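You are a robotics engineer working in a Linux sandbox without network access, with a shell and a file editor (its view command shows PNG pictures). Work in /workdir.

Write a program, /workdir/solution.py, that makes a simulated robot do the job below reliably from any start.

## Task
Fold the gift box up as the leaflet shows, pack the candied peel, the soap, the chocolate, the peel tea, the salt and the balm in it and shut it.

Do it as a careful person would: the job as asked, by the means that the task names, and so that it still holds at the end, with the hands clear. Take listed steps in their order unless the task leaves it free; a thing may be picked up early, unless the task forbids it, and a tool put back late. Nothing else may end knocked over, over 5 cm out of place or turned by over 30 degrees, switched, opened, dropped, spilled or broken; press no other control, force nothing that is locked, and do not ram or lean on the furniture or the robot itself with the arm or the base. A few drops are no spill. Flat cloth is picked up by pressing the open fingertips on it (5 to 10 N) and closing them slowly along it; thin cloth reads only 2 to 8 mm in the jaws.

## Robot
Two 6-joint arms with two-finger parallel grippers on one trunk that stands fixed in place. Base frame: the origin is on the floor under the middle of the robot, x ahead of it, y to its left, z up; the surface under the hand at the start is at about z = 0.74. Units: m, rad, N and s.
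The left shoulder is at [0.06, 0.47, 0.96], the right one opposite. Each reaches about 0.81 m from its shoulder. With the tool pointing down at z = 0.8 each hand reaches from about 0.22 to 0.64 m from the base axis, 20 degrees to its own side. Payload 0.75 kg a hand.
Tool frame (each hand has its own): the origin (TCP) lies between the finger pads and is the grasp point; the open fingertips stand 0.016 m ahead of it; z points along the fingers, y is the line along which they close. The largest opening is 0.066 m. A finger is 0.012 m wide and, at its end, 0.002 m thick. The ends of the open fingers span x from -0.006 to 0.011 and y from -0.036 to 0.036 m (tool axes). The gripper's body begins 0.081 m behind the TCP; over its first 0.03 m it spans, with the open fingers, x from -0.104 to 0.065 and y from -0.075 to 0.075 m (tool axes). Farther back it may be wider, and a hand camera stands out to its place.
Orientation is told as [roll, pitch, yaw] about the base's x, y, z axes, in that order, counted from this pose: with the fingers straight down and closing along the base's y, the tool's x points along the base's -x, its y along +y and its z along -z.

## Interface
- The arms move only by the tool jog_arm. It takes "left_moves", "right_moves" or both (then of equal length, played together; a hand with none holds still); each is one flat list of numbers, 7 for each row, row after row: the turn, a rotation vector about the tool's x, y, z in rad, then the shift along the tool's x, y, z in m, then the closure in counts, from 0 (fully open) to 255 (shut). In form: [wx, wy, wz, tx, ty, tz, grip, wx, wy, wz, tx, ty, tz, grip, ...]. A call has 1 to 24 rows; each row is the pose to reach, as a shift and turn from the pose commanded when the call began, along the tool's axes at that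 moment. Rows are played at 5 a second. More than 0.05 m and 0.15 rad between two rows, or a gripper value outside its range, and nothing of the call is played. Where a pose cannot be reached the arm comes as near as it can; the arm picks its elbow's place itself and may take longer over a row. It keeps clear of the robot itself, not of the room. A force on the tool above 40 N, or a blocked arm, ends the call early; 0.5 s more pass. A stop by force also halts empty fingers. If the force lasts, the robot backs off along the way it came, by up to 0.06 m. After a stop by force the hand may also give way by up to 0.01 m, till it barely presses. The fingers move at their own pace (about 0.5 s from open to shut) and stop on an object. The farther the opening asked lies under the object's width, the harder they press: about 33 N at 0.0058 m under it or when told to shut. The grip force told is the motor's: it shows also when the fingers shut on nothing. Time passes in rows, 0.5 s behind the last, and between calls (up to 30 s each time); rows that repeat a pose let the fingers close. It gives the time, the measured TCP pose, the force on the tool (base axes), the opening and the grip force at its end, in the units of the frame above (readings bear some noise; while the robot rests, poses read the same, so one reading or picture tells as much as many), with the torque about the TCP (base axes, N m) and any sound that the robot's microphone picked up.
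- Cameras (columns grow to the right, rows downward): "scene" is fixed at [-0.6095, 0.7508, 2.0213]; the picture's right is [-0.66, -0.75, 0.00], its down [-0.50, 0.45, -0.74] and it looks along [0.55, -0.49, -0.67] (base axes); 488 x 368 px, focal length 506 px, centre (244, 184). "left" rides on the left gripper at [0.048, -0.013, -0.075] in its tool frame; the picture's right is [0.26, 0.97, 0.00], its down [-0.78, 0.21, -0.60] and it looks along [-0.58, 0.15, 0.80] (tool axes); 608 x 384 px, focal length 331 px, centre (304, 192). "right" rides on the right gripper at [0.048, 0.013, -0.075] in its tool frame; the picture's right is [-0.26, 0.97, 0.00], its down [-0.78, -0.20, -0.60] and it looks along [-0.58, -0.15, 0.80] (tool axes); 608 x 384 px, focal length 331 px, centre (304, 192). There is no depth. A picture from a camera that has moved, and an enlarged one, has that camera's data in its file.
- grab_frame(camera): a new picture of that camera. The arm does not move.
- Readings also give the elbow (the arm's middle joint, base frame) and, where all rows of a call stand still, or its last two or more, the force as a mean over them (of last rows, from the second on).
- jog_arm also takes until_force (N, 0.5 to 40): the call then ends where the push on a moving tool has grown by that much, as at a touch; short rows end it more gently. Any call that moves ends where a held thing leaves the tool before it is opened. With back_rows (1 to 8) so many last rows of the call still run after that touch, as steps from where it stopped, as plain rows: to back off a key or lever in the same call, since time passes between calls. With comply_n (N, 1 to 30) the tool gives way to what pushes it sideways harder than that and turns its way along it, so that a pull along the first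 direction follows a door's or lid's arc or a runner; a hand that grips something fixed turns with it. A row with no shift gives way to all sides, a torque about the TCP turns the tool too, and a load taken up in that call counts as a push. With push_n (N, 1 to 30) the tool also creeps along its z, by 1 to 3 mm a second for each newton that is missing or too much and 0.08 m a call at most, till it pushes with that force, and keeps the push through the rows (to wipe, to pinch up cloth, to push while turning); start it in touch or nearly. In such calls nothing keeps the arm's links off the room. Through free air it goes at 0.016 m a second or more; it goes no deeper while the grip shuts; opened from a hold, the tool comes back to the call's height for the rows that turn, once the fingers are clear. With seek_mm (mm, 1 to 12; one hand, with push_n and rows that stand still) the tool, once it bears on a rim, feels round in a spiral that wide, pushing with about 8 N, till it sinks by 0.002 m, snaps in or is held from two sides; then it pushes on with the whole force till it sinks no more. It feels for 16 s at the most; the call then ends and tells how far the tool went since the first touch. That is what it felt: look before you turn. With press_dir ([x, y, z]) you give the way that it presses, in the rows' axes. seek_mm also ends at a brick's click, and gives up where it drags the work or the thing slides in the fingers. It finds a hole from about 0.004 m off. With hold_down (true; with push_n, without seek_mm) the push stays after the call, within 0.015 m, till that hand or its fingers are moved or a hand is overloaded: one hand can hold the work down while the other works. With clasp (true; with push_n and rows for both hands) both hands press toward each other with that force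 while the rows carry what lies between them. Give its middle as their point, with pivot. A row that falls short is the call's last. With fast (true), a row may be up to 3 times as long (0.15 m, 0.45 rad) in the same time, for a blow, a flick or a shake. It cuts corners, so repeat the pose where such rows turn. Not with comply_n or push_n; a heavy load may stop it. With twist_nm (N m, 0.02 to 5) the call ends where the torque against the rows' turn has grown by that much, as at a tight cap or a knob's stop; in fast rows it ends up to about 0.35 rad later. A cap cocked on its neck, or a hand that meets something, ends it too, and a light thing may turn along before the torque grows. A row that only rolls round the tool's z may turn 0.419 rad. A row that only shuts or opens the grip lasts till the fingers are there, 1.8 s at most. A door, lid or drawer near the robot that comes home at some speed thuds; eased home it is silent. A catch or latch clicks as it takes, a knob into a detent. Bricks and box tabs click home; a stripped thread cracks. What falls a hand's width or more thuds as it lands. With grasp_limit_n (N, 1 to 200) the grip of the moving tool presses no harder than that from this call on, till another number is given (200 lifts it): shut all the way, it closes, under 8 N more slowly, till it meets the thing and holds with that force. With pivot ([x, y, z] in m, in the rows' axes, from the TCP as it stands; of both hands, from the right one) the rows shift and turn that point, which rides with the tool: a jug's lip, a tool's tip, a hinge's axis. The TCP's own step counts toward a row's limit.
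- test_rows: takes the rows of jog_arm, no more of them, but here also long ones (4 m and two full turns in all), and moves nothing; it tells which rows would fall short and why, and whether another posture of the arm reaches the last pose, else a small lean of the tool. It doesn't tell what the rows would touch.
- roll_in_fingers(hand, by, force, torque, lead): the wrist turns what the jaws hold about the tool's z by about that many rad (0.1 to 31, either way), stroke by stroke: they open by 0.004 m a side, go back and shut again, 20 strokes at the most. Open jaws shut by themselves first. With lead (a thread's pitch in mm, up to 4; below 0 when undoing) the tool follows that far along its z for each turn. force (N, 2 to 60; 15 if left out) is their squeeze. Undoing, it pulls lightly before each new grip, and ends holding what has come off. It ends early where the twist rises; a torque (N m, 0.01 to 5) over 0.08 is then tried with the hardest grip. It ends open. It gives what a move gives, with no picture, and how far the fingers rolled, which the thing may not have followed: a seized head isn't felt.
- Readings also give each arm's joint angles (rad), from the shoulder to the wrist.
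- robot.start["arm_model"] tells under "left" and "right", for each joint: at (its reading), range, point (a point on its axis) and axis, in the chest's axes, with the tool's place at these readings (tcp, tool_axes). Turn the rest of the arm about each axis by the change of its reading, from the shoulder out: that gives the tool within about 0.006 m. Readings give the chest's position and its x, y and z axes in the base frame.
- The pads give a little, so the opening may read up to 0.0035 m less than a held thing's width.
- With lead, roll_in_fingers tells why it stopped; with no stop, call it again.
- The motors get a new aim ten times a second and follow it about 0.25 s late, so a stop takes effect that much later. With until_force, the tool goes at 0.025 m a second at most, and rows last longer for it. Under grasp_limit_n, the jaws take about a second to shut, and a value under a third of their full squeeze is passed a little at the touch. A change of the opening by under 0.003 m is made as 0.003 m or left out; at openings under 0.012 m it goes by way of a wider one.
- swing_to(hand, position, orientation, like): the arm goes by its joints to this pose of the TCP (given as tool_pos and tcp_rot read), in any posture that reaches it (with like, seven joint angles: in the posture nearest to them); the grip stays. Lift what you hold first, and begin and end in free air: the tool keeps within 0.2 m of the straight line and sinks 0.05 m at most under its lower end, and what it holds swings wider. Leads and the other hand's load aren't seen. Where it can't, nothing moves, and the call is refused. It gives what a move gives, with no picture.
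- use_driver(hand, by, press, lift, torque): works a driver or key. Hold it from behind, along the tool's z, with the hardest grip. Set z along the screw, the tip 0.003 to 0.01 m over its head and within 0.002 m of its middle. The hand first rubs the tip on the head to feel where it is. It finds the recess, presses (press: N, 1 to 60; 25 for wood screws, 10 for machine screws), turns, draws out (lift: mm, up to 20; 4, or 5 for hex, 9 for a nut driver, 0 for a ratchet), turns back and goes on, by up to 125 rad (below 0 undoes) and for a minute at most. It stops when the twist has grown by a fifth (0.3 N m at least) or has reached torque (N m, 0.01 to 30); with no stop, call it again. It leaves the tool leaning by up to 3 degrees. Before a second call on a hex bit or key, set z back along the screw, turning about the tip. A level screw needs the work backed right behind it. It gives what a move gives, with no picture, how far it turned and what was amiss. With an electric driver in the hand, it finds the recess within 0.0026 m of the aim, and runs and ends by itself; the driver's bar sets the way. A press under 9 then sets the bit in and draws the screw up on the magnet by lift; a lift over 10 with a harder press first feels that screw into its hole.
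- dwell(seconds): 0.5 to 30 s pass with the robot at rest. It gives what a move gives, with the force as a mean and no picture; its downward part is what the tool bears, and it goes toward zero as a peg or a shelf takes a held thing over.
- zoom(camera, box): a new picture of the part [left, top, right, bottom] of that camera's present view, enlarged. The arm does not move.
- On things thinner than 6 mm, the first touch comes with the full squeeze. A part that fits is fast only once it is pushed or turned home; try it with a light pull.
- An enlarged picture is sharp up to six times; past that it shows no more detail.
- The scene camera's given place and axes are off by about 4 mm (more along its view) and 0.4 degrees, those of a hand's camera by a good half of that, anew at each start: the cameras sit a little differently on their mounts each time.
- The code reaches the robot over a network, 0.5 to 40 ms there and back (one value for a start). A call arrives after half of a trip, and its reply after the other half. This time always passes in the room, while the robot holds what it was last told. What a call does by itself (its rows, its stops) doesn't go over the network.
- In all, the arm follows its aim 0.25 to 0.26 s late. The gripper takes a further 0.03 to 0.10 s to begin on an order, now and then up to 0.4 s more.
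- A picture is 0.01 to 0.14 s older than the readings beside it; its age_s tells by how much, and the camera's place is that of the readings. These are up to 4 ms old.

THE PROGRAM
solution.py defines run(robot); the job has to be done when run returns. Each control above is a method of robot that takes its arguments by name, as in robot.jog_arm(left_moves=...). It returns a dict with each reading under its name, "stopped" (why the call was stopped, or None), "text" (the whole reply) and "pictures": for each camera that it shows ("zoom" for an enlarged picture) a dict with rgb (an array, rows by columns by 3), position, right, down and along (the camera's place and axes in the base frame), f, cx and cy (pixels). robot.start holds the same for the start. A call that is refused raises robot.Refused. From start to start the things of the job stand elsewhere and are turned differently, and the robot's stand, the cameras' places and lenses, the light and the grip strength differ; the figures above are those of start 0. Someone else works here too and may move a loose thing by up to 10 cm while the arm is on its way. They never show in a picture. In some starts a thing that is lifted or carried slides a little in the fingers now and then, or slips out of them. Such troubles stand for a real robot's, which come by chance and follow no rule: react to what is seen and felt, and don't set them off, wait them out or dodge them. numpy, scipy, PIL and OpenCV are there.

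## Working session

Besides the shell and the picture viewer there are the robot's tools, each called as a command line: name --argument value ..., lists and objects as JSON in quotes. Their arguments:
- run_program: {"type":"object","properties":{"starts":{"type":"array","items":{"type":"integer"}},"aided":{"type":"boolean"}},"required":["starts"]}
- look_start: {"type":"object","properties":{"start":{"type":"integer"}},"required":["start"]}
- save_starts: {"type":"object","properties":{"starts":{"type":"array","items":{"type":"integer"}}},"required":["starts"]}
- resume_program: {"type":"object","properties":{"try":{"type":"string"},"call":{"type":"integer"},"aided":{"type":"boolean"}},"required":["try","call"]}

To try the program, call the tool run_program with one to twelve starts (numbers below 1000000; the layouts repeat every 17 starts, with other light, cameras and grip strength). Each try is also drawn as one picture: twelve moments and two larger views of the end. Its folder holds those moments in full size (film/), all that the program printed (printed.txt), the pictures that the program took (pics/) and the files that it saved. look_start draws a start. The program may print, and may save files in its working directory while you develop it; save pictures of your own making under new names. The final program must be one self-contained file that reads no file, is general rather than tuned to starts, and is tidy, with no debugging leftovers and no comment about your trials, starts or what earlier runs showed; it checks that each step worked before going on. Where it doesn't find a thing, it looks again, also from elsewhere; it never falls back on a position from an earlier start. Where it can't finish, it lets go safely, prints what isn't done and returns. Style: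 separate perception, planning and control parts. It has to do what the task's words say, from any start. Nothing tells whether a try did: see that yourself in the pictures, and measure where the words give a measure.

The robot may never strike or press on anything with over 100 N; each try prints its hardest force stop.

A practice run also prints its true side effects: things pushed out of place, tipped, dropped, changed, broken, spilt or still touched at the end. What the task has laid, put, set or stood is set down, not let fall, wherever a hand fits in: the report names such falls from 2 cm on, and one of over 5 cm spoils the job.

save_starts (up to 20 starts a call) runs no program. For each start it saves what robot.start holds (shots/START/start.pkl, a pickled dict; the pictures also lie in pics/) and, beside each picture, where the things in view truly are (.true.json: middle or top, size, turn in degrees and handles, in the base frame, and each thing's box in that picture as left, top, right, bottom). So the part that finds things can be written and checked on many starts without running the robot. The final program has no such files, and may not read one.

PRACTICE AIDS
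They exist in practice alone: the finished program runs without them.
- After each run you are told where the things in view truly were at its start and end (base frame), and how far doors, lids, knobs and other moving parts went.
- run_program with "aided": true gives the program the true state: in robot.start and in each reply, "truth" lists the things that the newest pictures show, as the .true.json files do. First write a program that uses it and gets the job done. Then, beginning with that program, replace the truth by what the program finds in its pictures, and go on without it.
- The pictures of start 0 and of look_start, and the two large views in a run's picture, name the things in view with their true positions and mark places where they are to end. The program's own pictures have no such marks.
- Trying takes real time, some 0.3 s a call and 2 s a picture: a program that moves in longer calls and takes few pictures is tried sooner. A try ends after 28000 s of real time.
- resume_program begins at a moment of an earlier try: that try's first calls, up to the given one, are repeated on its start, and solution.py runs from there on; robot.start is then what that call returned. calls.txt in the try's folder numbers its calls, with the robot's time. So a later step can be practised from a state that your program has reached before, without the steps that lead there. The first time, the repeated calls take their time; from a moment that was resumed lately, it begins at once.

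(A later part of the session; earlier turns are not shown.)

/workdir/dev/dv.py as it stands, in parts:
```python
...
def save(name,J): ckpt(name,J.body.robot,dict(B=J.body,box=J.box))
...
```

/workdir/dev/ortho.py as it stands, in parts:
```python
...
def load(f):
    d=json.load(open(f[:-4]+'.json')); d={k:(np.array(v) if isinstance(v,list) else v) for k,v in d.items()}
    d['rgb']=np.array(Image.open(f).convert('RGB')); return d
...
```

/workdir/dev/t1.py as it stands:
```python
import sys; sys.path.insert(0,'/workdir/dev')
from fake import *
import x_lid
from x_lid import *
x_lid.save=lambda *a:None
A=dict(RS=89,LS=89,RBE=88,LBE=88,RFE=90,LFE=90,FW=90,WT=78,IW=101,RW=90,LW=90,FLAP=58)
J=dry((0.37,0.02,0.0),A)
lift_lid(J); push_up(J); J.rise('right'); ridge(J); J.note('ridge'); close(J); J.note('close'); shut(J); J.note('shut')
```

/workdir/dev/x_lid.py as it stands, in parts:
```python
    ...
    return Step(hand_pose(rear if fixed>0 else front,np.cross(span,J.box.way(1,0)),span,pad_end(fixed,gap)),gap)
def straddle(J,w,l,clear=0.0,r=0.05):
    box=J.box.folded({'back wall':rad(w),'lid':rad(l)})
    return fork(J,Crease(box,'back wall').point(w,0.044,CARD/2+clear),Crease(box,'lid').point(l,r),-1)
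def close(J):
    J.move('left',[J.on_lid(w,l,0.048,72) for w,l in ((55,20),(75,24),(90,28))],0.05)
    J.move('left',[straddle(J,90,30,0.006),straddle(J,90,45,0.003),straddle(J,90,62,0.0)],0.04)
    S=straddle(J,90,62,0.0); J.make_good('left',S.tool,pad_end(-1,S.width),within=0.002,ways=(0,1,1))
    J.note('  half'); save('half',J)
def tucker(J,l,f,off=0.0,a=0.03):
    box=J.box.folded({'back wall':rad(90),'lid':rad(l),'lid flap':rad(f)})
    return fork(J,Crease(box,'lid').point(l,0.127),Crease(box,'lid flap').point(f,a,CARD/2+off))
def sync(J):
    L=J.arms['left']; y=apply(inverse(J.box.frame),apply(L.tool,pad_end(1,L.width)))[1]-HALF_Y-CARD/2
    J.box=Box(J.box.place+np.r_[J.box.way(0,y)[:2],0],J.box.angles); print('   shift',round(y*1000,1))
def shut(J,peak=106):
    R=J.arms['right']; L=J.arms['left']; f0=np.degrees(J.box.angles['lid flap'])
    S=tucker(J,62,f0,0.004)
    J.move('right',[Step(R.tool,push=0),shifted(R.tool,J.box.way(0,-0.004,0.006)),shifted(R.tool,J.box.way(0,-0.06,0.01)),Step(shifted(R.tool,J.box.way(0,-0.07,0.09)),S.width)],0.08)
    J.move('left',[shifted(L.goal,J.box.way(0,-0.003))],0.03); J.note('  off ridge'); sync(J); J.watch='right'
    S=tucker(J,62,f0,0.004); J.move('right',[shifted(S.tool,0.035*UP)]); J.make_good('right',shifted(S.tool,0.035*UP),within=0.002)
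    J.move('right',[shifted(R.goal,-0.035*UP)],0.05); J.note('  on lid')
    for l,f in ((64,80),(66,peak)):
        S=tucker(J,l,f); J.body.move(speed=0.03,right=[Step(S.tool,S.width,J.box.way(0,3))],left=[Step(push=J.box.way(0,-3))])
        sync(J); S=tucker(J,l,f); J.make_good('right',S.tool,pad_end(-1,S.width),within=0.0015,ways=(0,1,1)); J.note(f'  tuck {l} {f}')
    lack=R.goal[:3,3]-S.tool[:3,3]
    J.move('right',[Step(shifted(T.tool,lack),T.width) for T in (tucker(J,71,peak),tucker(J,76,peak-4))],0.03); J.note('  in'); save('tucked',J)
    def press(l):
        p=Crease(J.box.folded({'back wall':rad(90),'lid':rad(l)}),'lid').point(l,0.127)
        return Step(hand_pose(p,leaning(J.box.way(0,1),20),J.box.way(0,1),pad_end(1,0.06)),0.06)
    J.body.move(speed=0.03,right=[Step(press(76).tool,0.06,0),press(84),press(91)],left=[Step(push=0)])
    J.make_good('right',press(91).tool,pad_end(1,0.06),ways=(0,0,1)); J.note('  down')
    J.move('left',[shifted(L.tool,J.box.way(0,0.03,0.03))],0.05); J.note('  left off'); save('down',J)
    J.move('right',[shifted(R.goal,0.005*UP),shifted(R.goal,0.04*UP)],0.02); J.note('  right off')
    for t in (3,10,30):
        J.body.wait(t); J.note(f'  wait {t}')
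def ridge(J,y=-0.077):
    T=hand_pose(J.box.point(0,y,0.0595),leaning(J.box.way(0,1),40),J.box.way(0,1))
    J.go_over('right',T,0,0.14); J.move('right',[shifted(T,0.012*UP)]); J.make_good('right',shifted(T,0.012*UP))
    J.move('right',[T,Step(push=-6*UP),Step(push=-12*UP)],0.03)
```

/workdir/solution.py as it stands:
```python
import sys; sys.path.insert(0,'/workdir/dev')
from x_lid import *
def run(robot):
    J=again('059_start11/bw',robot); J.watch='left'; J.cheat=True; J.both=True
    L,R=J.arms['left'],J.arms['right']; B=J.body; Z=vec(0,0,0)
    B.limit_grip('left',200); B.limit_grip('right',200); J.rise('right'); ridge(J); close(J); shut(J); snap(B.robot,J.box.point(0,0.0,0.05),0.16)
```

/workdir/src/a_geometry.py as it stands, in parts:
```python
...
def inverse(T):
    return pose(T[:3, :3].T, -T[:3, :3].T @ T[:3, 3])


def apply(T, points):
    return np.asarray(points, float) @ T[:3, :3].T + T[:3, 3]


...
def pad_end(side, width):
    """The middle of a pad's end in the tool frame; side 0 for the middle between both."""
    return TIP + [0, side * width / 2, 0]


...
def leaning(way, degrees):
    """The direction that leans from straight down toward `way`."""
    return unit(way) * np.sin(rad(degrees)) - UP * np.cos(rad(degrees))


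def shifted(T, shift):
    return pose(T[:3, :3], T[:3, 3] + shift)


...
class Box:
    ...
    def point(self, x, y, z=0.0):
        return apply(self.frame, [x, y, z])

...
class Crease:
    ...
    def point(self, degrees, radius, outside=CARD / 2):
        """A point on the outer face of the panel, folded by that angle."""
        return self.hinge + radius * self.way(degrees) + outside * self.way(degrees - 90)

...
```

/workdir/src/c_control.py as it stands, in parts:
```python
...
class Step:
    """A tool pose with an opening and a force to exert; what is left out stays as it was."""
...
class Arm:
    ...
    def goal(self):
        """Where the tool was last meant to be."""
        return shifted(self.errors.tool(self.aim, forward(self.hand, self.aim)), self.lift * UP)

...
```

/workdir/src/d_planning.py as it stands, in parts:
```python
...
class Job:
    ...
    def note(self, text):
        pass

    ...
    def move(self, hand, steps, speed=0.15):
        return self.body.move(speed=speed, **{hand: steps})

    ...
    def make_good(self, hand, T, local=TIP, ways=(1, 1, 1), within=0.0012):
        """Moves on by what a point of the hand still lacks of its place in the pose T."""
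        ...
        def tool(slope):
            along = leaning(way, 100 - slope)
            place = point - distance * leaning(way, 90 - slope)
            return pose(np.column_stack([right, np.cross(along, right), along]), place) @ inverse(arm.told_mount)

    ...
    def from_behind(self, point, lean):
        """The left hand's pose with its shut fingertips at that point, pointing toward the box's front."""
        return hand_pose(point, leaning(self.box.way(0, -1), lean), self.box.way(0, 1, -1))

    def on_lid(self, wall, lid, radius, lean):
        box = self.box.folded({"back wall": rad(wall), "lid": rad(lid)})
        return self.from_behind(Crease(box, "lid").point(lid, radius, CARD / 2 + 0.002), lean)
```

resume_program --try "059_start11" --call 1036 --aided true

```text
start 11: the program ran to its end; ended at 1660 s after 77 calls; force stops 1, the hardest at 40 N; side effects: gift box flap is still touched; picture: runs/061_start11/film.png
truly, at the start (base frame, m): gift box middle [0.399, 0.06, 0.741], turned 14.0 degrees; candied peel middle [0.353, -0.23, 0.749], turned -71.0 degrees; gift box inside top [0.398, 0.061, 0.743], turned 14.0 degrees; soap middle [0.479, -0.242, 0.749], turned -123.0 degrees; chocolate middle [0.572, -0.156, 0.748], turned -77.0 degrees; peel tea middle [0.299, -0.372, 0.749], turned -97.0 degrees; salt middle [0.419, -0.365, 0.749], turned -114.0 degrees; balm middle [0.607, -0.331, 0.748], turned -76.0 degrees; gift box left side middle [0.278, 0.029, 0.741], turned to 0.0 degrees (shut 90.0, open 0.0); gift box left front ear middle [0.305, -0.075, 0.741], turned to -0.0 degrees (shut 90.0, open 0.0); gift box left back ear middle [0.252, 0.133, 0.741], turned to 0.0 degrees (shut 90.0, open 0.0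); gift box front wall middle [0.426, -0.046, 0.741], turned to -0.0 degrees (shut 90.0, open 0.0); gift box wall top middle [0.433, -0.076, 0.741], turned to -0.0 degrees (shut 90.0, open 0.0); gift box back wall middle [0.372, 0.166, 0.741], turned to -0.0 degrees (shut 90.0, open 0.0); gift box inner wall middle [0.441, -0.106, 0.741], turned to -0.0 degrees (shut 90.0, open 0.0); gift box left lid wing middle [0.236, 0.242, 0.741], turned to 0.0 degrees (shut 90.0, open 0.0)
truly, at the end (base frame, m): gift box middle [0.379, 0.026, 0.742], turned 1.0 degrees; candied peel middle [0.353, -0.23, 0.749], turned -71.0 degrees; soap middle [0.479, -0.242, 0.749], turned -123.0 degrees; chocolate middle [0.572, -0.156, 0.748], turned -77.0 degrees; salt middle [0.419, -0.365, 0.749], turned -114.0 degrees; balm middle [0.607, -0.331, 0.748], turned -76.0 degrees; gift box lid flap middle [0.38, -0.055, 0.827], turned to 50.4 degrees (shut 90.0, open 0.0); gift box wall top middle [0.38, -0.053, 0.797], turned to 77.5 degrees (shut 90.0, open 0.0); gift box back wall middle [0.377, 0.109, 0.769], turned to 86.3 degrees (shut 90.0, open 0.0); gift box inner wall middle [0.38, -0.049, 0.771], turned to 101.6 degrees (shut 90.0, open 0.0); gift box front wall middle [0.38, -0.056, 0.769], turned to 89.6 degrees (shut 90.0, open 0.0); gift box lid middle [0.378, 0.037, 0.818], turned to 77.2 degrees (shut 90.0, open 0.0); gift box left front ear middle [0.312, -0.054, 0.77], turned to 89.6 degrees (shut 90.0, open 0.0); gift box left lid wing middle [0.286, 0.027, 0.799], turned to 88.7 degrees (shut 90.0, open 0.0); gift box right side middle [0.476, 0.027, 0.769], turned to 88.9 degrees (shut 90.0, open 0.0); gift box left side middle [0.282, 0.024, 0.769], turned to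 89.0 degrees (shut 90.0, open 0.0)
truly, parts that move: gift box left side turns from 90 (shut) to 0 (open) degrees: 0 at the start, 0 to 89.1 on the way, 89 at the end; gift box left front ear turns from 90 (shut) to 0 (open) degrees: -0 at the start, -0 to 89.6 on the way, 89.6 at the end; gift box left back ear turns from 90 (shut) to 0 (open) degrees: 0 at the start, 0 to 152.9 on the way, 90.1 at the end; gift box front wall turns from 90 (shut) to 0 (open) degrees: -0 at the start, -0 to 90.5 on the way, 89.6 at the end; gift box wall top turns from 90 (shut) to 0 (open) degrees: -0 at the start, -0 to 78.1 on the way, 77.5 at the end; gift box back wall turns from 90 (shut) to 0 (open) degrees: -0 at the start, -1.6 to 90.6 on the way, 86.3 at the end; gift box inner wall turns from 90 (shut) to 0 (open) degrees: -0 at the start, -0 to 101.6 on the way, 101.6 at the end; gift box left lid wing turns from 90 (shut) to 0 (open) degrees: 0 at the start, 0 to 89.8 on the way, 88.7 at the end
[1056]   half: w=58.6 sq=5 F=15 e=[ 4.  -3.3 10.8] | box [0.371, 0.024, 0.741] y0 t0 RS=88.9 LS=89 RBE=90 LBE=90.1 FW=89.7 WT=78 IW=101.1 BW=90.4 LID=59.5 RW=90.3 LW=89.8 FLAP=52.5
CKPT half 1056
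[1061]   off ridge: w=56.7 sq=0 F=10 e=[3.4 1.6 0.4] | box [0.371, 0.024, 0.741] y0 t0 RS=88.9 LS=89 FW=89.6 WT=78 IW=101.1 BW=90.4 LID=71 LW=89.8 FLAP=42.6
   shift 0.6
[1066]   on lid: w=52.1 sq=0 F=3 e=[ 0.8 -1.   1.4] | box [0.371, 0.023, 0.741] y0 t0 RS=88.9 LS=89 FW=89.6 WT=78 BW=90.4 LID=70.9 LW=89.8 FLAP=42.6
   shift -4.6
[1072]   tuck 64 80: w=45.1 sq=0 F=11 e=[-3.6  6.9  3. ] | box [0.369, 0.018, 0.742] y0 t0 RS=88.9 LS=89 FW=89.6 WT=78 BW=90.3 LID=72.5 LW=89.8 FLAP=46.5
   shift 0.7
[1079]   tuck 66 106: w=37.4 sq=3 F=19 e=[ 9.3 -7.5  0.4] | box [0.379, 0.022, 0.744] y2 t2 RS=88.9 LS=89 FW=89.6 WT=78 BW=86.7 LID=81 LW=89.2 FLAP=70.1
[1083]   in: w=36.7 sq=2 F=18 e=[11.1 -7.9  4.9] | box [0.38, 0.025, 0.741] y2 t0 RS=88.9 LS=89 FW=89.6 WT=78 BW=87.2 LID=87.3 LW=88.8 FLAP=44.9
CKPT tucked 1083
  STOP 1087 stopped in row 2 (right hand): the force on the tool passed its limit at 40 N (the readings are from after the stop); the commanded pose is now the measured one
[1092]   down: w=59.6 sq=0 F=17 e=[0.9 0.6 6.3] | box [0.379, 0.026, 0.741] y1 t0 RS=88.9 LS=89 FW=90.5 BW=90.5 LID=84 LW=88.8 FLAP=53.6
[1096]   left off: w=59.6 sq=0 F=15 e=[1.5 1.1 6.7] | box [0.379, 0.027, 0.741] y1 t0 RS=88.9 LS=89 FW=90.5 BW=90.6 LID=83.9 LW=88.8 FLAP=53.8
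CKPT down 1096
[1100]   right off: w=59.6 sq=0 F=5 e=[ 0.6 -1.6 -2.4] | box [0.379, 0.026, 0.742] y1 t0 RS=88.9 LS=89 FW=89.6 WT=77.5 BW=86.3 LID=77.3 LW=88.8 FLAP=50.4
[1104]   wait 3: w=59.6 sq=0 F=4 e=[ 0.5 -1.6 -2.3] | box [0.379, 0.026, 0.742] y1 t0 LS=89 FW=89.6 WT=77.5 BW=86.3 LID=77.3 LW=88.8 FLAP=50.4
[1108]   wait 10: w=59.6 sq=0 F=5 e=[ 0.5 -1.6 -2.3] | box [0.379, 0.026, 0.742] y1 t0 LS=89 FW=89.6 WT=77.5 BW=86.3 LID=77.3 RW=88.9 LW=88.7 FLAP=50.4
[1112]   wait 30: w=59.6 sq=0 F=4 e=[ 0.6 -1.5 -2.2] | box [0.379, 0.026, 0.742] y1 t0 LS=89 FW=89.6 WT=77.5 BW=86.3 LID=77.2 RW=88.9 LW=88.7 FLAP=50.4
```

```bash
cd /workdir
python3 - <<'E'
s=open('dev/x_lid.py').read()
a=s.index('def straddle(J'); b=s.index('def tucker(J')
s=s[:a]+'''def close(J):
    J.move('left',[J.on_lid(w,l,r,lean) for w,l,r,lean in ((55,20,0.048,72),(75,24,0.048,72),(89,28,0.05,70),(89,45,0.052,64),(89,58,0.054,58))],0.05)
    J.make_good('left',J.on_lid(89,58,0.054,58),within=0.003,ways=(0,1,1))
    J.note('  half'); save('half',J)
'''+s[b:]
a=s.index('def sync(J'); b=s.index('    def press(l)')
s=s[:a]+'''def sync(J):
    L=J.arms['left']; y=apply(inverse(J.box.frame),apply(L.tool,TIP))[1]-HALF_Y-CARD/2-0.0015
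    J.box=Box(J.box.place+np.r_[J.box.way(0,y)[:2],0],J.box.angles); print('   shift',round(y*1000,1))
def shut(J,peak=106):
    R=J.arms['right']; L=J.arms['left']; f0=np.degrees(J.box.angles['lid flap'])
    J.move('right',[Step(R.tool,push=0),shifted(R.tool,J.box.way(0,-0.004,0.005)),shifted(R.tool,J.box.way(0,-0.06,0.01)),shifted(R.tool,J.box.way(0,-0.07,0.12))],0.08)
    J.note('  off ridge'); J.watch='right'
    J.box=Box(J.box.place+np.r_[J.box.way(0,-0.008)[:2],0],J.box.angles)
    S=tucker(J,65,f0,0.012); J.move('right',[Step(shifted(S.tool,0.06*UP),S.width)]); J.make_good('right',shifted(S.tool,0.06*UP),within=0.002)
    J.move('right',[shifted(R.goal,-0.06*UP)],0.05); J.note('  on lid')
    T=J.from_behind(J.box.point(0,HALF_Y+CARD/2+0.0015,0.047),70)
    J.move('left',[shifted(L.tool,J.box.way(0,0.02,0.01)),shifted(T,J.box.way(0,0.035,0.035)),shifted(T,J.box.way(0,0.03))],0.08); J.make_good('left',shifted(T,J.box.way(0,0.03)),within=0.002)
    J.move('left',[shifted(L.goal,J.box.way(0,-0.03))],0.03); J.make_good('left',T,ways=(0,1,0),within=0.002); sync(J); J.note('  backstop'); save('backstop',J)
    for l,f,p in ((66,80,1),(67,peak,2)):
        S=tucker(J,l,f); J.move('right',[Step(S.tool,S.width,J.box.way(0,p))],0.03)
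        sync(J); S=tucker(J,l,f); J.make_good('right',S.tool,pad_end(-1,S.width),within=0.0015,ways=(0,1,1)); J.note(f'  tuck {l} {f}')
    lack=R.goal[:3,3]-S.tool[:3,3]
    J.move('right',[Step(shifted(T.tool,lack),T.width) for T in (tucker(J,71,peak),tucker(J,76,peak-4))],0.03); J.note('  in'); save('tucked',J)
'''+s[b:]
s=s.replace("J.body.move(speed=0.03,right=[Step(press(76).tool,0.06,0),press(84),press(91)],left=[Step(push=0)])","J.move('right',[Step(press(76).tool,0.06,0),press(84),press(91)],0.03)")
s=s.replace("leaning(J.box.way(0,1),40),J.box.way(0,1))\n    J.go_over","leaning(J.box.way(0,1),52),J.box.way(0,1))\n    J.go_over")
open('dev/x_lid.py','w').write(s)
E
python3 dev/t1.py
```

```text
lift                   hands=175 table=66 stand=110 leaf=162 box=14 bend=1.05 q1=0.86 q5=0.79 q4=0.66 q3=0.98 rows 105
push                   hands=60 table=20 stand=118 leaf=156 box=1 bend=1.89 q1=0.68 q5=1.29 q4=0.82 q3=1.84 rows 183
ridge                  hands=236 table=62 stand=115 leaf=162 box=14 bend=1.02 q1=0.86 q5=0.81 q4=0.67 q3=1.60 rows 203
close                  hands=263 table=36 stand=123 leaf=161 box=1 bend=1.75 q1=0.63 q5=1.22 q4=0.76 q3=1.86 rows 219
   shift -0.0
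   shift -0.0
   shift -0.0
shut                   hands=68 table=11 stand=123 leaf=152 box=1 bend=0.74 q1=0.75 q5=1.22 q4=0.58 q3=1.91 rows 520
```

resume_program --try "059_start11" --call 1036 --aided true

```text
start 11: the program ran to its end; ended at 1657 s after 71 calls; force stops 0; side effects: none; picture: runs/062_start11/film.png
truly, at the start (base frame, m): gift box middle [0.399, 0.06, 0.741], turned 14.0 degrees; candied peel middle [0.353, -0.23, 0.749], turned -71.0 degrees; gift box inside top [0.398, 0.061, 0.743], turned 14.0 degrees; soap middle [0.479, -0.242, 0.749], turned -123.0 degrees; chocolate middle [0.572, -0.156, 0.748], turned -77.0 degrees; peel tea middle [0.299, -0.372, 0.749], turned -97.0 degrees; salt middle [0.419, -0.365, 0.749], turned -114.0 degrees; balm middle [0.607, -0.331, 0.748], turned -76.0 degrees; gift box left side middle [0.278, 0.029, 0.741], turned to 0.0 degrees (shut 90.0, open 0.0); gift box left front ear middle [0.305, -0.075, 0.741], turned to -0.0 degrees (shut 90.0, open 0.0); gift box left back ear middle [0.252, 0.133, 0.741], turned to 0.0 degrees (shut 90.0, open 0.0); gift box front wall middle [0.426, -0.046, 0.741], turned to -0.0 degrees (shut 90.0, open 0.0); gift box wall top middle [0.433, -0.076, 0.741], turned to -0.0 degrees (shut 90.0, open 0.0); gift box back wall middle [0.372, 0.166, 0.741], turned to -0.0 degrees (shut 90.0, open 0.0); gift box inner wall middle [0.441, -0.106, 0.741], turned to -0.0 degrees (shut 90.0, open 0.0); gift box left lid wing middle [0.236, 0.242, 0.741], turned to 0.0 degrees (shut 90.0, open 0.0)
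truly, at the end (base frame, m): gift box middle [0.368, 0.014, 0.741], turned -1.0 degrees; candied peel middle [0.353, -0.23, 0.749], turned -71.0 degrees; soap middle [0.479, -0.242, 0.749], turned -123.0 degrees; chocolate middle [0.572, -0.156, 0.748], turned -77.0 degrees; salt middle [0.419, -0.365, 0.749], turned -114.0 degrees; balm middle [0.607, -0.331, 0.748], turned -76.0 degrees; gift box wall top middle [0.366, -0.064, 0.797], turned to 78.0 degrees (shut 90.0, open 0.0); gift box inner wall middle [0.366, -0.06, 0.771], turned to 101.1 degrees (shut 90.0, open 0.0); gift box lid flap middle [0.366, -0.056, 0.77], turned to 86.2 degrees (shut 90.0, open 0.0); gift box front wall middle [0.366, -0.067, 0.769], turned to 89.6 degrees (shut 90.0, open 0.0); gift box back wall middle [0.37, 0.097, 0.769], turned to 87.8 degrees (shut 90.0, open 0.0); gift box lid middle [0.368, 0.021, 0.795], turned to 93.6 degrees (shut 90.0, open 0.0); gift box right lid wing middle [0.46, 0.016, 0.773], turned to 89.6 degrees (shut 90.0, open 0.0); gift box right side middle [0.464, 0.012, 0.769], turned to 89.5 degrees (shut 90.0, open 0.0); gift box left lid wing middle [0.275, 0.021, 0.773], turned to 89.3 degrees (shut 90.0, open 0.0); gift box left side middle [0.271, 0.017, 0.769], turned to 89.5 degrees (shut 90.0, open 0.0)
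truly, parts that move: gift box left side turns from 90 (shut) to 0 (open) degrees: 0 at the start, 0 to 89.5 on the way, 89.5 at the end; gift box left front ear turns from 90 (shut) to 0 (open) degrees: -0 at the start, -0 to -0 on the way, -0 at the end; gift box left back ear turns from 90 (shut) to 0 (open) degrees: 0 at the start, 0 to 0 on the way, 0 at the end; gift box front wall turns from 90 (shut) to 0 (open) degrees: -0 at the start, -0 to 89.8 on the way, 89.6 at the end; gift box wall top turns from 90 (shut) to 0 (open) degrees: -0 at the start, -0 to 78 on the way, 78 at the end; gift box back wall turns from 90 (shut) to 0 (open) degrees: -0 at the start, -0 to 90.5 on the way, 87.8 at the end; gift box inner wall turns from 90 (shut) to 0 (open) degrees: -0 at the start, -0 to 101.1 on the way, 101.1 at the end; gift box left lid wing turns from 90 (shut) to 0 (open) degrees: 0 at the start, 0 to 89.8 on the way, 89.3 at the end
[1048]   half: w=0.8 sq=0 F=7 e=[3.9 2.2 0.9] | box [0.37, 0.023, 0.742] y-1 t0 RS=88.9 LS=89 RBE=90.1 FW=89.6 WT=78 IW=101.1 BW=90.5 LID=52.1 RW=90.3 LW=89.8 FLAP=52.8
CKPT half 1048
[1052]   off ridge: w=0.4 sq=0 F=3 e=[ 3.7 -0.1  3.5] | box [0.37, 0.018, 0.741] y-1 t0 RS=88.9 LS=89 RBE=90.1 FW=89.6 WT=78 IW=101.1 BW=90.4 LID=47.2 RW=90.3 LW=89.8 FLAP=52.8
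[1057]   on lid: w=56.7 sq=0 F=4 e=[-0.1 -1.3  1.7] | box [0.37, 0.044, 0.741] y-1 t0 RS=88.9 LS=89 FW=89.6 WT=78 BW=90.4 LID=68.3 LW=89.8 FLAP=52.8
   shift -2.0
[1066]   backstop: w=56.9 sq=1 F=4 e=[-1.7 -1.  -0.5] | box [0.364, -0.001, 0.741] y-2 t0 LS=89 FW=89.6 WT=78 BW=88.6 LID=64.1 LW=89.7 FLAP=53.2
CKPT backstop 1066
   shift 1.1
[1070]   tuck 66 80: w=44.3 sq=1 F=9 e=[-0.3  0.4  1.3] | box [0.365, 0.014, 0.741] y-1 t0 LS=89 FW=89.6 WT=78 BW=86.5 LID=74.1 LW=89.7 FLAP=59.5
   shift 3.5
[1077]   tuck 67 106: w=35.9 sq=1 F=14 e=[ 6.8 -5.2  0. ] | box [0.37, 0.018, 0.741] y0 t0 RS=88.9 LS=89 FW=89.6 WT=78 IW=101.1 BW=86.1 LID=75.7 LW=89.7 FLAP=97.9
[1081]   in: w=35.7 sq=1 F=5 e=[ 3.1 -2.6 -1.1] | box [0.368, 0.019, 0.742] y-1 t0 RS=88.9 LS=89 FW=89.6 WT=78 IW=101.1 BW=87 LID=83.6 LW=89.7 FLAP=100.9
CKPT tucked 1081
[1086]   down: w=60.5 sq=0 F=5 e=[-0.4  0.4  3. ] | box [0.368, 0.016, 0.741] y-1 t0 RS=89.4 LS=89.4 FW=89.6 WT=78 IW=101.1 BW=87.8 LID=93 LW=89.3 FLAP=86.8
[1090]   left off: w=60.5 sq=1 F=5 e=[-0.5  0.3  2.5] | box [0.368, 0.016, 0.741] y-1 t0 RS=89.4 LS=89.4 FW=89.6 WT=78 IW=101.1 BW=87.8 LID=93.2 LW=89.3 FLAP=86.6
CKPT down 1090
[1094]   right off: w=60.5 sq=0 F=5 e=[0.8 1.7 1.1] | box [0.368, 0.014, 0.741] y-1 t0 RS=89.5 LS=89.5 FW=89.6 WT=78 IW=101.1 BW=87.8 LID=93.6 RW=89.6 LW=89.3 FLAP=86.2
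[1098]   wait 3: w=60.5 sq=0 F=4 e=[0.8 1.7 1.1] | box [0.368, 0.014, 0.741] y-1 t0 RS=89.5 LS=89.5 FW=89.6 WT=78 IW=101.1 BW=87.8 LID=93.6 RW=89.6 LW=89.3 FLAP=86.2
[1102]   wait 10: w=60.5 sq=0 F=4 e=[0.8 1.7 1.2] | box [0.368, 0.014, 0.741] y-1 t0 RS=89.5 LS=89.5 FW=89.6 WT=78 IW=101.1 BW=87.8 LID=93.6 RW=89.6 LW=89.3 FLAP=86.2
[1106]   wait 30: w=60.5 sq=0 F=5 e=[0.9 1.7 1.3] | box [0.368, 0.014, 0.741] y-1 t0 RS=89.5 LS=89.5 FW=89.6 WT=78 IW=101.1 BW=87.8 LID=93.6 RW=89.6 LW=89.3 FLAP=86.2
```

```bash
cd /workdir
cp dev/x_lid.py dev/x_lid_062.py
for r in 025_start11 026_start11 029_start11 032_start11 042_start11 045_start11 046_start11; do echo "## $r"; tail -n +3 runs/$r/solution.py | cut -c1-330; done
python3 - <<'E'
import json,numpy as np
for i in range(17):
    t=json.load(open(f'/workdir/shots/{i}/pics/000_scene.true.json'))
    t=t if isinstance(t,list) else t.get('things',t)
    d={x['name']:x for x in t}
    b=d['gift box']; print(i,b['centre'][:2],round(b['yaw']),' '.join(f"{n[:4]}({d[n]['centre'][0]:.2f},{d[n]['centre'][1]:.2f})" for n in ('candied peel','soap','chocolate','peel tea','salt','balm') if n in d))
E
```

```text
## 025_start11
def run(robot):
    robot=Rec(robot); J=DevJob(Body(robot)); J.cheat=True
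    J.get_bearings(); J.note('cal'); save('cal',J)
    J.square_up(FOLDING_PLACE); print('lift',[round(a.lift*1000,1) for a in J.arms.values()])
    J.survey('left',0,0.03); J.note('squared'); save('sq',J)
    Z=np.zeros(3)
    J.fold_flat_panel('left','left side',0.04,0.0547,Z,75)
    J.fold_flat_panel('left','right side',0.06,0.0547,J.box.way(0,-0.15),75)
    save('sides',J)
## 026_start11
def run(robot):
    J=again('025_start11/sides',robot); J.cheat=False
    J.carry('left','left side',(-0.129,0.05,0),(1,0),vec(0.38,0.19,0))
    J.survey('left',0,0.0); J.note('carried'); save('carried',J)
    J.press('right',-0.06,-0.175,14,38); J.note('hold')
    for n in ('left back ear','right back ear','right front ear'):
        J.fold_ear('left',n); J.survey('left',0,0.0); J.note(n)
    J.park('left'); J.press('right',0.07,-0.175,14,38); J.note('hold')
    J.fold_ear('left','left front ear'); J.survey('left',0,0.0); J.note('lfe')
    J.park('right'); save('ears',J)
## 029_start11
def run(robot):
    J=again('026_start11/ears',robot); J.cheat=False; J.verbose=False
    Z=np.zeros(3)
    J.fold_flat_panel('left','wall top',0.0,0.058,Z,28); save('iw',J)
    J.press('left',0,0.04,16,35); J.drag_to(vec(0.37,0.045,J.box.place[2]),['left']); J.note('drag')
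    J.survey('right',0,-0.1,'wall top'); J.note('seen'); save('held',J)
    J.watch='right'; J.verbose=True
    J.raise_front_wall(); J.survey('right',0,-0.1); J.note('raise'); save('raised',J)
    J.roll_front_wall(); J.survey('right',0,-0.05); J.note('roll'); save('rolled',J)
## 032_start11
def run(robot):
    J=again('029_start11/rolled',robot); J.watch='right'
    J.box=Box([0.371,0.040,0.01],J.box.angles)
    J.arms['right'].adrift=True; J.arms['left'].halted(); J.move('left',[Step(push=-16*UP)]); print(J.arms['left'].force)
    st=[(52,32,72,0.028,0.015,0.02),(52,32,72,0.028,0,0.012),(70,32,72,0.028,0,0.006),(88,35,75,0.028,0,0),(90,50,85,0.029,0,0),(90,70,90,0.030,0,0),(90,82,90,0.031,0,0),(90,90,90,0.032,0,0)]
    J.roll_front_wall(st); save('sq',J)
    arm=J.arms['right']; T=arm.goal
    for a in (-5,-10):
        c=apply(T,TIP); R=turn(J.box.way(1,0)*rad(a))
        J.move('right',[pose(R,c-R@c)@T],0.02); J.note(f'  tilt {a}')
    J.move('right',[T],0.03); J.note('  back')
    J.move("right", [Step(push=0)]); J.let_go("right", 0.04)
    J.survey('right',0,-0.05); J.note('roll'); save('rolled',J)
## 042_start11
def run(robot):
    J=again('032_start11/sq',robot); J.watch='left'; J.cheat=True
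    L,R=J.arms['left'],J.arms['right']; B=J.body
    J.move('left',[Step(L.tool,push=0),shifted(L.tool,vec(0,0.02,0.08))]); B.swing('left',L.aim)
    J.note('  lifted')
    print('R', apply(inverse(J.box.frame),apply(R.tool,TIP))*1000, R.width, R.tool[:3,2])
    B.limit_grip('right',4)
    J.move('right',[Step(R.tool,push=0)]+[Step(width=0.016)]*3)
    J.watch='right'; J.note('  opened')
    J.move('right',[shifted(R.goal,J.box.way(0.05,0))],0.03)
    J.move('right',[Step(width=0)]*6)
    J.note('  shifted')
    print('R', apply(inverse(J.box.frame),apply(R.tool,TIP))*1000, R.width, R.tool[:3,2])
    save('shifted',J)
    J.watch='left'
    pt=J.box.point(-0.07,-0.076,0.06)
    T=finger_pose(pt,leaning(vec(1,0,0),17),vec(1,0,0))
    if not L.at_ease(T): T=finger_pose(pt,leaning(vec(1,0,0),17),vec(-1,0,0))
    J.go_over('left',shifted(T,0.03*UP),0,0.16)
    J.move('left',[shifted(T,0.012*UP)]); J.make_good('left',shifted(T,0.012*UP))
    J.note('  hover'); snap(B.robot,pt,0.1)
    for f in (0,6,12,18,24):
        J.move('left',[Step(shifted(L.goal,UP*(T[2,3]-L.goal[2,3])),push=-f*UP)]*3,0.02)
        B.wait(2)
        J.note(f'  push {f}'); print('L', apply(inverse(J.box.frame),apply(L.tool,TIP))*1000)
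    B.wait(8); J.note('  waited'); snap(B.robot,pt,0.1)
    save('pressed',J)
## 045_start11
def run(robot):
    J=again('032_start11/sq',robot); J.watch='right'; J.cheat=True
    L,R=J.arms['left'],J.arms['right']; B=J.body
    J.box=Box((0.371,0.044,0.03),J.box.angles)
    loc=lambda a: apply(inverse(J.box.frame),apply(a.tool,TIP))*1000
    print('L',loc(L),L.push,'R',loc(R))
    B.limit_grip('right',5)
    J.move('right',[Step(R.tool,push=0)]+[Step(width=0.022)]*3)
    J.note('  opened')
    J.move('right',[shifted(R.goal,J.box.way(0.065,0))],0.03)
    J.move('right',[Step(width=0)]*6)
    J.note('  shifted'); print('R', loc(R), R.width)
    J.move('left',[Step(L.tool,push=0),shifted(L.tool,vec(0,0.02,0.06))]); B.swing('left',L.aim)
    J.watch='left'; J.note('  lifted')
    save('shifted',J)
    b=[t for t in B.robot.truth if t['name']=='gift box'][0]
    yaw=rad(b['yaw']); J.box=Box((b['centre'][0],b['centre'][1]-0.002,yaw),J.box.angles)
    print('R', loc(R), R.width)
    pt=J.box.point(-0.078,-0.076,0.0595)
    T=hand_pose(pt,leaning(J.box.way(0,-1),30),J.box.way(1,0))
    J.go_over('left',shifted(T,vec(0,0.06,0.03)),0,0.11)
    J.move('left',[shifted(T,0.012*UP)]); J.make_good('left',shifted(T,0.012*UP))
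    J.note('  hover'); print(B.reply['text'][:300]); snap(B.robot,pt,0.1)
    for f in (0,6,12,18,24):
        J.move('left',[Step(shifted(L.goal,UP*(T[2,3]-L.goal[2,3])),push=-f*UP)]*3,0.02)
        B.wait(2)
        J.note(f'  push {f}'); print('L', loc(L))
    B.wait(8); J.note('  waited'); snap(B.robot,pt,0.1)
    save('pressed',J)
## 046_start11
def run(robot):
    J=again('045_start11/pressed',robot); J.watch='left'; J.cheat=True
    L,R=J.arms['left'],J.arms['right']; B=J.body
    print(repr(B.reply.get('heard')))
    J.rise('left'); J.park('left'); J.note('  left off')
    J.watch='right'
    J.let_go('right',0.03); J.note('  right off'); B.wait(8); J.note('  waited')
    J.box=J.box.folded({'wall top':rad(82),'inner wall':rad(98)})
    J.survey('right',0,-0.03); J.note('latched'); snap(B.robot,J.box.point(0,0),0.16)
    J.park('right')
    J.survey('left',0,0.05); J.note('latched')
    save('latched',J)
0 [0.389, 0.055] 5 cand(0.31,-0.25) soap(0.46,-0.26) choc(0.57,-0.21) peel(0.35,-0.36) salt(0.42,-0.41) balm(0.50,-0.36)
1 [0.421, 0.021] 11 cand(0.35,-0.23) soap(0.45,-0.25) choc(0.55,-0.25) peel(0.35,-0.37) salt(0.45,-0.36) balm(0.55,-0.34)
2 [0.44, 0.025] -17 cand(0.31,-0.20) soap(0.46,-0.27) choc(0.56,-0.20) peel(0.32,-0.30) salt(0.44,-0.39) balm(0.54,-0.37)
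3 [0.419, 0.076] -19 cand(0.34,-0.23) soap(0.48,-0.22) choc(0.56,-0.18) peel(0.37,-0.34) salt(0.47,-0.37) balm(0.56,-0.40)
4 [0.423, 0.055] 22 cand(0.31,-0.19) soap(0.44,-0.24) choc(0.54,-0.18) peel(0.33,-0.36) salt(0.47,-0.33) balm(0.61,-0.38)
5 [0.437, 0.055] -17 cand(0.42,-0.33) soap(0.42,-0.24) choc(0.53,-0.21) peel(0.30,-0.33) salt(0.48,-0.34) balm(0.47,-0.43)
6 [0.462, 0.044] 3 cand(0.33,-0.25) soap(0.42,-0.28) choc(0.52,-0.21) peel(0.31,-0.41) salt(0.48,-0.36) balm(0.56,-0.34)
7 [0.458, 0.067] 0 cand(0.30,-0.20) soap(0.44,-0.29) choc(0.57,-0.28) peel(0.33,-0.34) salt(0.45,-0.37) balm(0.54,-0.41)
8 [0.42, 0.064] 25 cand(0.32,-0.17) soap(0.42,-0.23) choc(0.54,-0.25) peel(0.30,-0.29) salt(0.43,-0.38) balm(0.67,-0.23)
9 [0.442, 0.071] 15 cand(0.34,-0.16) soap(0.42,-0.22) choc(0.51,-0.25) peel(0.32,-0.25) salt(0.44,-0.33) balm(0.53,-0.35)
10 [0.428, 0.044] -16 cand(0.31,-0.20) soap(0.42,-0.26) choc(0.57,-0.30) peel(0.32,-0.32) salt(0.44,-0.40) balm(0.57,-0.40)
11 [0.399, 0.06] 14 cand(0.35,-0.23) soap(0.48,-0.24) choc(0.57,-0.16) peel(0.30,-0.37) salt(0.42,-0.36) balm(0.61,-0.33)
12 [0.421, 0.048] 34 cand(0.30,-0.25) soap(0.47,-0.27) choc(0.57,-0.23) peel(0.31,-0.33) salt(0.44,-0.36) balm(0.53,-0.36)
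13 [0.395, 0.057] -19 cand(0.31,-0.19) soap(0.44,-0.24) choc(0.51,-0.24) peel(0.38,-0.36) salt(0.47,-0.40) balm(0.54,-0.33)
14 [0.449, 0.036] 6 cand(0.34,-0.27) soap(0.43,-0.25) choc(0.55,-0.24) peel(0.30,-0.38) salt(0.42,-0.35) balm(0.59,-0.36)
15 [0.409, 0.053] -34 cand(0.33,-0.24) soap(0.41,-0.23) choc(0.55,-0.19) peel(0.38,-0.33) salt(0.46,-0.36) balm(0.54,-0.35)
16 [0.45, 0.056] -10 cand(0.37,-0.28) soap(0.46,-0.29) choc(0.55,-0.20) peel(0.30,-0.33) salt(0.44,-0.39) balm(0.62,-0.29)
```

```bash
cd /workdir; cut -c1-215 runs/029_start11/printed.txt; echo; cut -c1-200 runs/032_start11/printed.txt | head -14; echo; cut -c1-200 runs/045_start11/printed.txt | grep push; python3 - <<'E'
import json,numpy as np
for i in range(17):
    for cam in ('scene','left','right'):
        t=json.load(open(f'/workdir/shots/{i}/pics/000_{cam}.true.json'))
        t=t if isinstance(t,list) else t.get('things',t)
        d={x['name']:x for x in t}
        if 'gift box leaflet' in d: print(i,{k:v for k,v in d['gift box leaflet'].items() if k in('centre','size','yaw')}); break
E
```

```text
[424] wall top 14: (376.7,201.0,0.1) RS=79 LS=80 RBE=75 LBE=75 RFE=75 LFE=75 sh=0.95 | box [0.377, 0.204, 0.742] y0 t0 RS=79 LS=80 LBE=76 RFE=75 LFE=75 WT=1 IW=-1
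[449] wall top 14: (376.0,211.3,-0.4) RS=80 LS=80 RBE=75 LBE=75 RFE=75 LFE=75 WT=2 sh=0.94 | box [0.377, 0.214, 0.742] y0 t0 RS=79 LS=80 LBE=76 RFE=75 LFE=75 WT=2 IW=-1
[475] wall top 14: (377.6,226.7,-0.6) RS=80 LS=80 RBE=75 LBE=75 RFE=75 LFE=75 WT=2 sh=0.95 | box [0.378, 0.229, 0.742] y-1 t0 RS=79 LS=80 LBE=76 RFE=75 LFE=75 WT=2 IW=-1
[500] wall top 14: (380.5,239.0,-0.9) RS=80 LS=80 RBE=75 LBE=75 RFE=76 LFE=75 WT=5 sh=0.96 | box [0.381, 0.241, 0.742] y-1 t0 RS=79 LS=80 LBE=76 RFE=75 LFE=75 WT=5 IW=-1
[518] wall top 25: (380.7,242.8,-1.8) RS=80 LS=80 RBE=75 LBE=75 RFE=76 LFE=75 WT=17 sh=0.96 | box [0.381, 0.246, 0.742] y-2 t0 RS=79 LS=80 RBE=75 LBE=76 RFE=75 LFE=75 WT=8 IW=10
[532] wall top 34: (381.2,248.6,-2.8) RS=80 LS=80 RBE=75 LBE=75 RFE=76 LFE=75 WT=27 sh=0.95 | box [0.381, 0.251, 0.742] y-3 t0 RS=79 LS=80 RBE=75 LBE=76 RFE=75 LFE=75 WT=11 IW=18
[546] wall top 43: (381.2,262.3,-3.5) RS=80 LS=80 RBE=75 LBE=75 RFE=76 LFE=75 WT=32 sh=0.97 | box [0.381, 0.265, 0.742] y-3 t0 RS=79 LS=80 RBE=75 LBE=76 RFE=75 LFE=75 FW=-1 WT=9 IW=27
CKPT iw 546
[556] drag: (370.0,45.0,-3.5) RS=80 LS=80 RBE=75 LBE=75 RFE=76 LFE=75 WT=32 sh=0.97 | box [0.37, 0.045, 0.741] y0 t0 RS=78 LS=80 RBE=75 LBE=76 RFE=75 LFE=75
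[559] seen: (369.7,41.6,-0.1) RS=80 LS=80 RBE=75 LBE=75 RFE=76 LFE=75 WT=35 sh=0.99 | box [0.37, 0.045, 0.741] y0 t0 RS=78 LS=80 RBE=75 LBE=76 RFE=75 LFE=75
CKPT held 559
[566]   gripped: w=2.9 sq=20 F=9 e=[ 0.4  0.3 -0.7] | box [0.37, 0.045, 0.741] y0 t0 RS=78 LS=80 RBE=75 LBE=76 LFE=75 WT=9 IW=26
[573]   raised: w=2.7 sq=20 F=4 e=[ 9.5 -7.7  2.1] | box [0.37, 0.045, 0.741] y0 t0 RS=74 LS=76 RBE=75 LBE=76 LFE=88 FW=84 WT=10 IW=16
[579] raise: (370.0,37.3,-0.1) RS=79 LS=80 RBE=75 LBE=75 RFE=76 LFE=75 FW=50 WT=13 IW=12 sh=0.85 | box [0.37, 0.045, 0.741] y0 t0 RS=74 LS=76 RBE=75 LBE=76 RFE=79 FW=47 WT=9 IW=21
CKPT raised 579
[585]   ready: w=65.9 sq=0 F=9 e=[ 1.4 -1.7 -1. ] | box [0.37, 0.045, 0.741] y0 t0 RS=74 LS=76 RBE=75 LBE=76 RFE=79 FW=47 WT=9 IW=21
[587]   formed (75, 40, 50): w=65.9 sq=0 F=9 e=[-0.3  0.3  0.6] | box [0.37, 0.045, 0.741] y0 t0 RS=74 RBE=75 LBE=76 RFE=82 LFE=83 FW=69 WT=15 IW=32
[589]   formed (90, 60, 45): w=50.6 sq=0 F=9 e=[0.  1.3 1.1] | box [0.37, 0.045, 0.741] y0 t0 RS=74 RBE=75 LBE=76 RFE=92 LFE=90 FW=87 WT=20 IW=41
[595]   formed (90, 90, 30): w=51.2 sq=4 F=12 e=[ 2.8 17.4 20.7] | box [0.37, 0.045, 0.741] y0 t0 RS=77 RBE=75 LBE=76 RFE=97 LFE=95 FW=88 WT=20 IW=68
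[601]   formed (90, 115, 22): w=46.2 sq=2 F=23 e=[ 6.  19.1 32. ] | box [0.37, 0.045, 0.741] y0 t0 RS=81 RBE=75 LBE=76 RFE=93 LFE=93 FW=91 WT=14 IW=93
[607]   formed (90, 135, 15): w=37.0 sq=4 F=17 e=[ 9.2 18.7 28.8] | box [0.37, 0.045, 0.741] y0 t0 RS=83 RBE=75 LBE=76 RFE=89 LFE=89 FW=89 WT=27 IW=104
  STOP 608 stopped in row 3 (right hand): the held thing left the tool; the commanded pose is now the measured one
[613]   formed (90, 155, 8): w=26.2 sq=4 F=14 e=[ 7.6 13.5 23.5] | box [0.372, 0.048, 0.741] y1 t0 RS=85 RBE=75 LBE=76 RFE=90 LFE=90 FW=89 WT=26 IW=113
[619]   formed (90, 175, 2): w=14.5 sq=5 F=13 e=[ 5.9 25.3 37.7] | box [0.371, 0.046, 0.742] y1 t0 RS=87 RBE=75 LBE=76 RFE=90 LFE=90 FW=90 WT=44 IW=122
[622]   squeezed: w=9.0 sq=17 F=10 e=[ 5.4 21.6 35.2] | box [0.37, 0.044, 0.742] y1 t0 RS=88 RBE=75 LBE=76 RFE=90 LFE=90 FW=90 WT=59 IW=120
[628] roll: (378.6,43.4,2.4) RS=90 LS=90 RBE=75 LBE=75 RFE=90 LFE=90 FW=90 WT=90 IW=90 sh=0.28 | box [0.371, 0.042, 0.742] y1 t0 RS=79 LS=80 RBE=75 LBE=76 RFE=79 FW=52 WT=32 IW=72
CKPT rolled 628

[ 0.2 -4.1 17.7]
[634]   ready: w=65.9 sq=0 F=7 e=[ 0.1 -0.1 -0.5] | box [0.37, 0.044, 0.741] y1 t0 RS=79 LS=80 RBE=75 LBE=76 RFE=79 LFE=80 FW=52 WT=32 IW=72
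[636]   formed (52, 32, 72): w=52.9 sq=0 F=8 e=[1.4 0.5 0.2] | box [0.37, 0.044, 0.741] y1 t0 RS=79 LS=80 RBE=75 LBE=76 RFE=79 LFE=80 FW=52 WT=32 IW=72
[638]   formed (70, 32, 72): w=47.5 sq=0 F=9 e=[0.6 0.8 0. ] | box [0.37, 0.044, 0.741] y1 t0 RS=78 LS=80 RBE=75 LBE=76 RFE=80 LFE=81 FW=56 WT=32 IW=73
  STOP 639 stopped in row 8 (right hand): the held thing left the tool; the commanded pose is now the measured one
[641]   formed (88, 35, 75): w=41.2 sq=1 F=3 e=[5.5 1.4 7.3] | box [0.371, 0.046, 0.741] y2 t0 RS=80 LS=81 RBE=75 LBE=76 RFE=88 LFE=88 FW=83 WT=28 IW=72
  STOP 642 stopped in row 8 (right hand): the held thing left the tool; the commanded pose is now the measured one
[644]   formed (90, 50, 85): w=31.1 sq=2 F=11 e=[5.5 3.8 7.5] | box [0.371, 0.047, 0.741] y2 t0 RS=83 LS=83 RBE=75 LBE=76 RFE=90 LFE=90 FW=88 WT=32 IW=93
[646]   formed (90, 70, 90): w=23.3 sq=14 F=10 e=[ 5.6  6.6 11. ] | box [0.371, 0.047, 0.741] y2 t0 RS=84 LS=84 RBE=75 LBE=76 RFE=90 LFE=90 FW=89 WT=34 IW=106
[648]   formed (90, 82, 90): w=16.8 sq=13 F=10 e=[ 5.5  6.6 10.8] | box [0.371, 0.047, 0.741] y2 t0 RS=86 LS=86 LBE=76 RFE=90 LFE=90 FW=89 WT=45 IW=112
[650]   formed (90, 90, 90): w=10.3 sq=8 F=15 e=[ 5.7  6.  10.1] | box [0.371, 0.047, 0.741] y2 t0 RS=88 LS=88 LBE=76 RFE=90 LFE=90 FW=90 WT=54 IW=121
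[653]   squeezed: w=8.4 sq=24 F=19 e=[5.8 5.2 9.2] | box [0.371, 0.047, 0.741] y2 t0 RS=88 LS=88 LBE=76 RFE=90 LFE=90 FW=90 WT=59 IW=120
CKPT sq 653
[655]   tilt -5: w=9.2 sq=25 F=13 e=[5.8 4.9 8.9] | box [0.371, 0.047, 0.741] y2 t0 RS=88 LS=88 LBE=76 RFE=90 LFE=90 FW=90 WT=60 IW=119

[674]   push 0: w=0.0 sq=19 F=5 e=[-0.1 -1.   0.6] | box [0.384, 0.041, 0.742] y2 t0 RS=87.3 LS=87.3 RBE=75.1 LBE=75.6 LFE=89.6 FW=89.8 WT=48.1 IW=116.4
[677]   push 6: w=0.0 sq=19 F=10 e=[-0.2  0.1 -0.7] | box [0.384, 0.041, 0.742] y2 t0 RS=87.6 LS=87.6 RBE=75.1 LBE=75.6 LFE=89.6 FW=89.9 WT=52.6 IW=117.3
[680]   push 12: w=0.0 sq=19 F=15 e=[-0.4  1.2 -1.2] | box [0.384, 0.042, 0.741] y2 t0 RS=87.9 LS=87.9 RBE=75.1 LBE=75.6 LFE=90.1 FW=90.3 WT=60.4 IW=115.6
[683]   push 18: w=0.0 sq=19 F=20 e=[-0.1  1.7 -2.2] | box [0.383, 0.042, 0.742] y2 t0 RS=88.3 LS=88.3 RBE=75.1 LBE=75.6 LFE=89.7 FW=90.1 WT=70.1 IW=109.9
[686]   push 24: w=0.0 sq=19 F=25 e=[-0.3  2.4 -3.2] | box [0.383, 0.042, 0.742] y2 t0 RS=88.8 LS=88.8 RBE=75.1 LBE=75.6 LFE=89.9 FW=90.3 WT=79.6 IW=100.8
```

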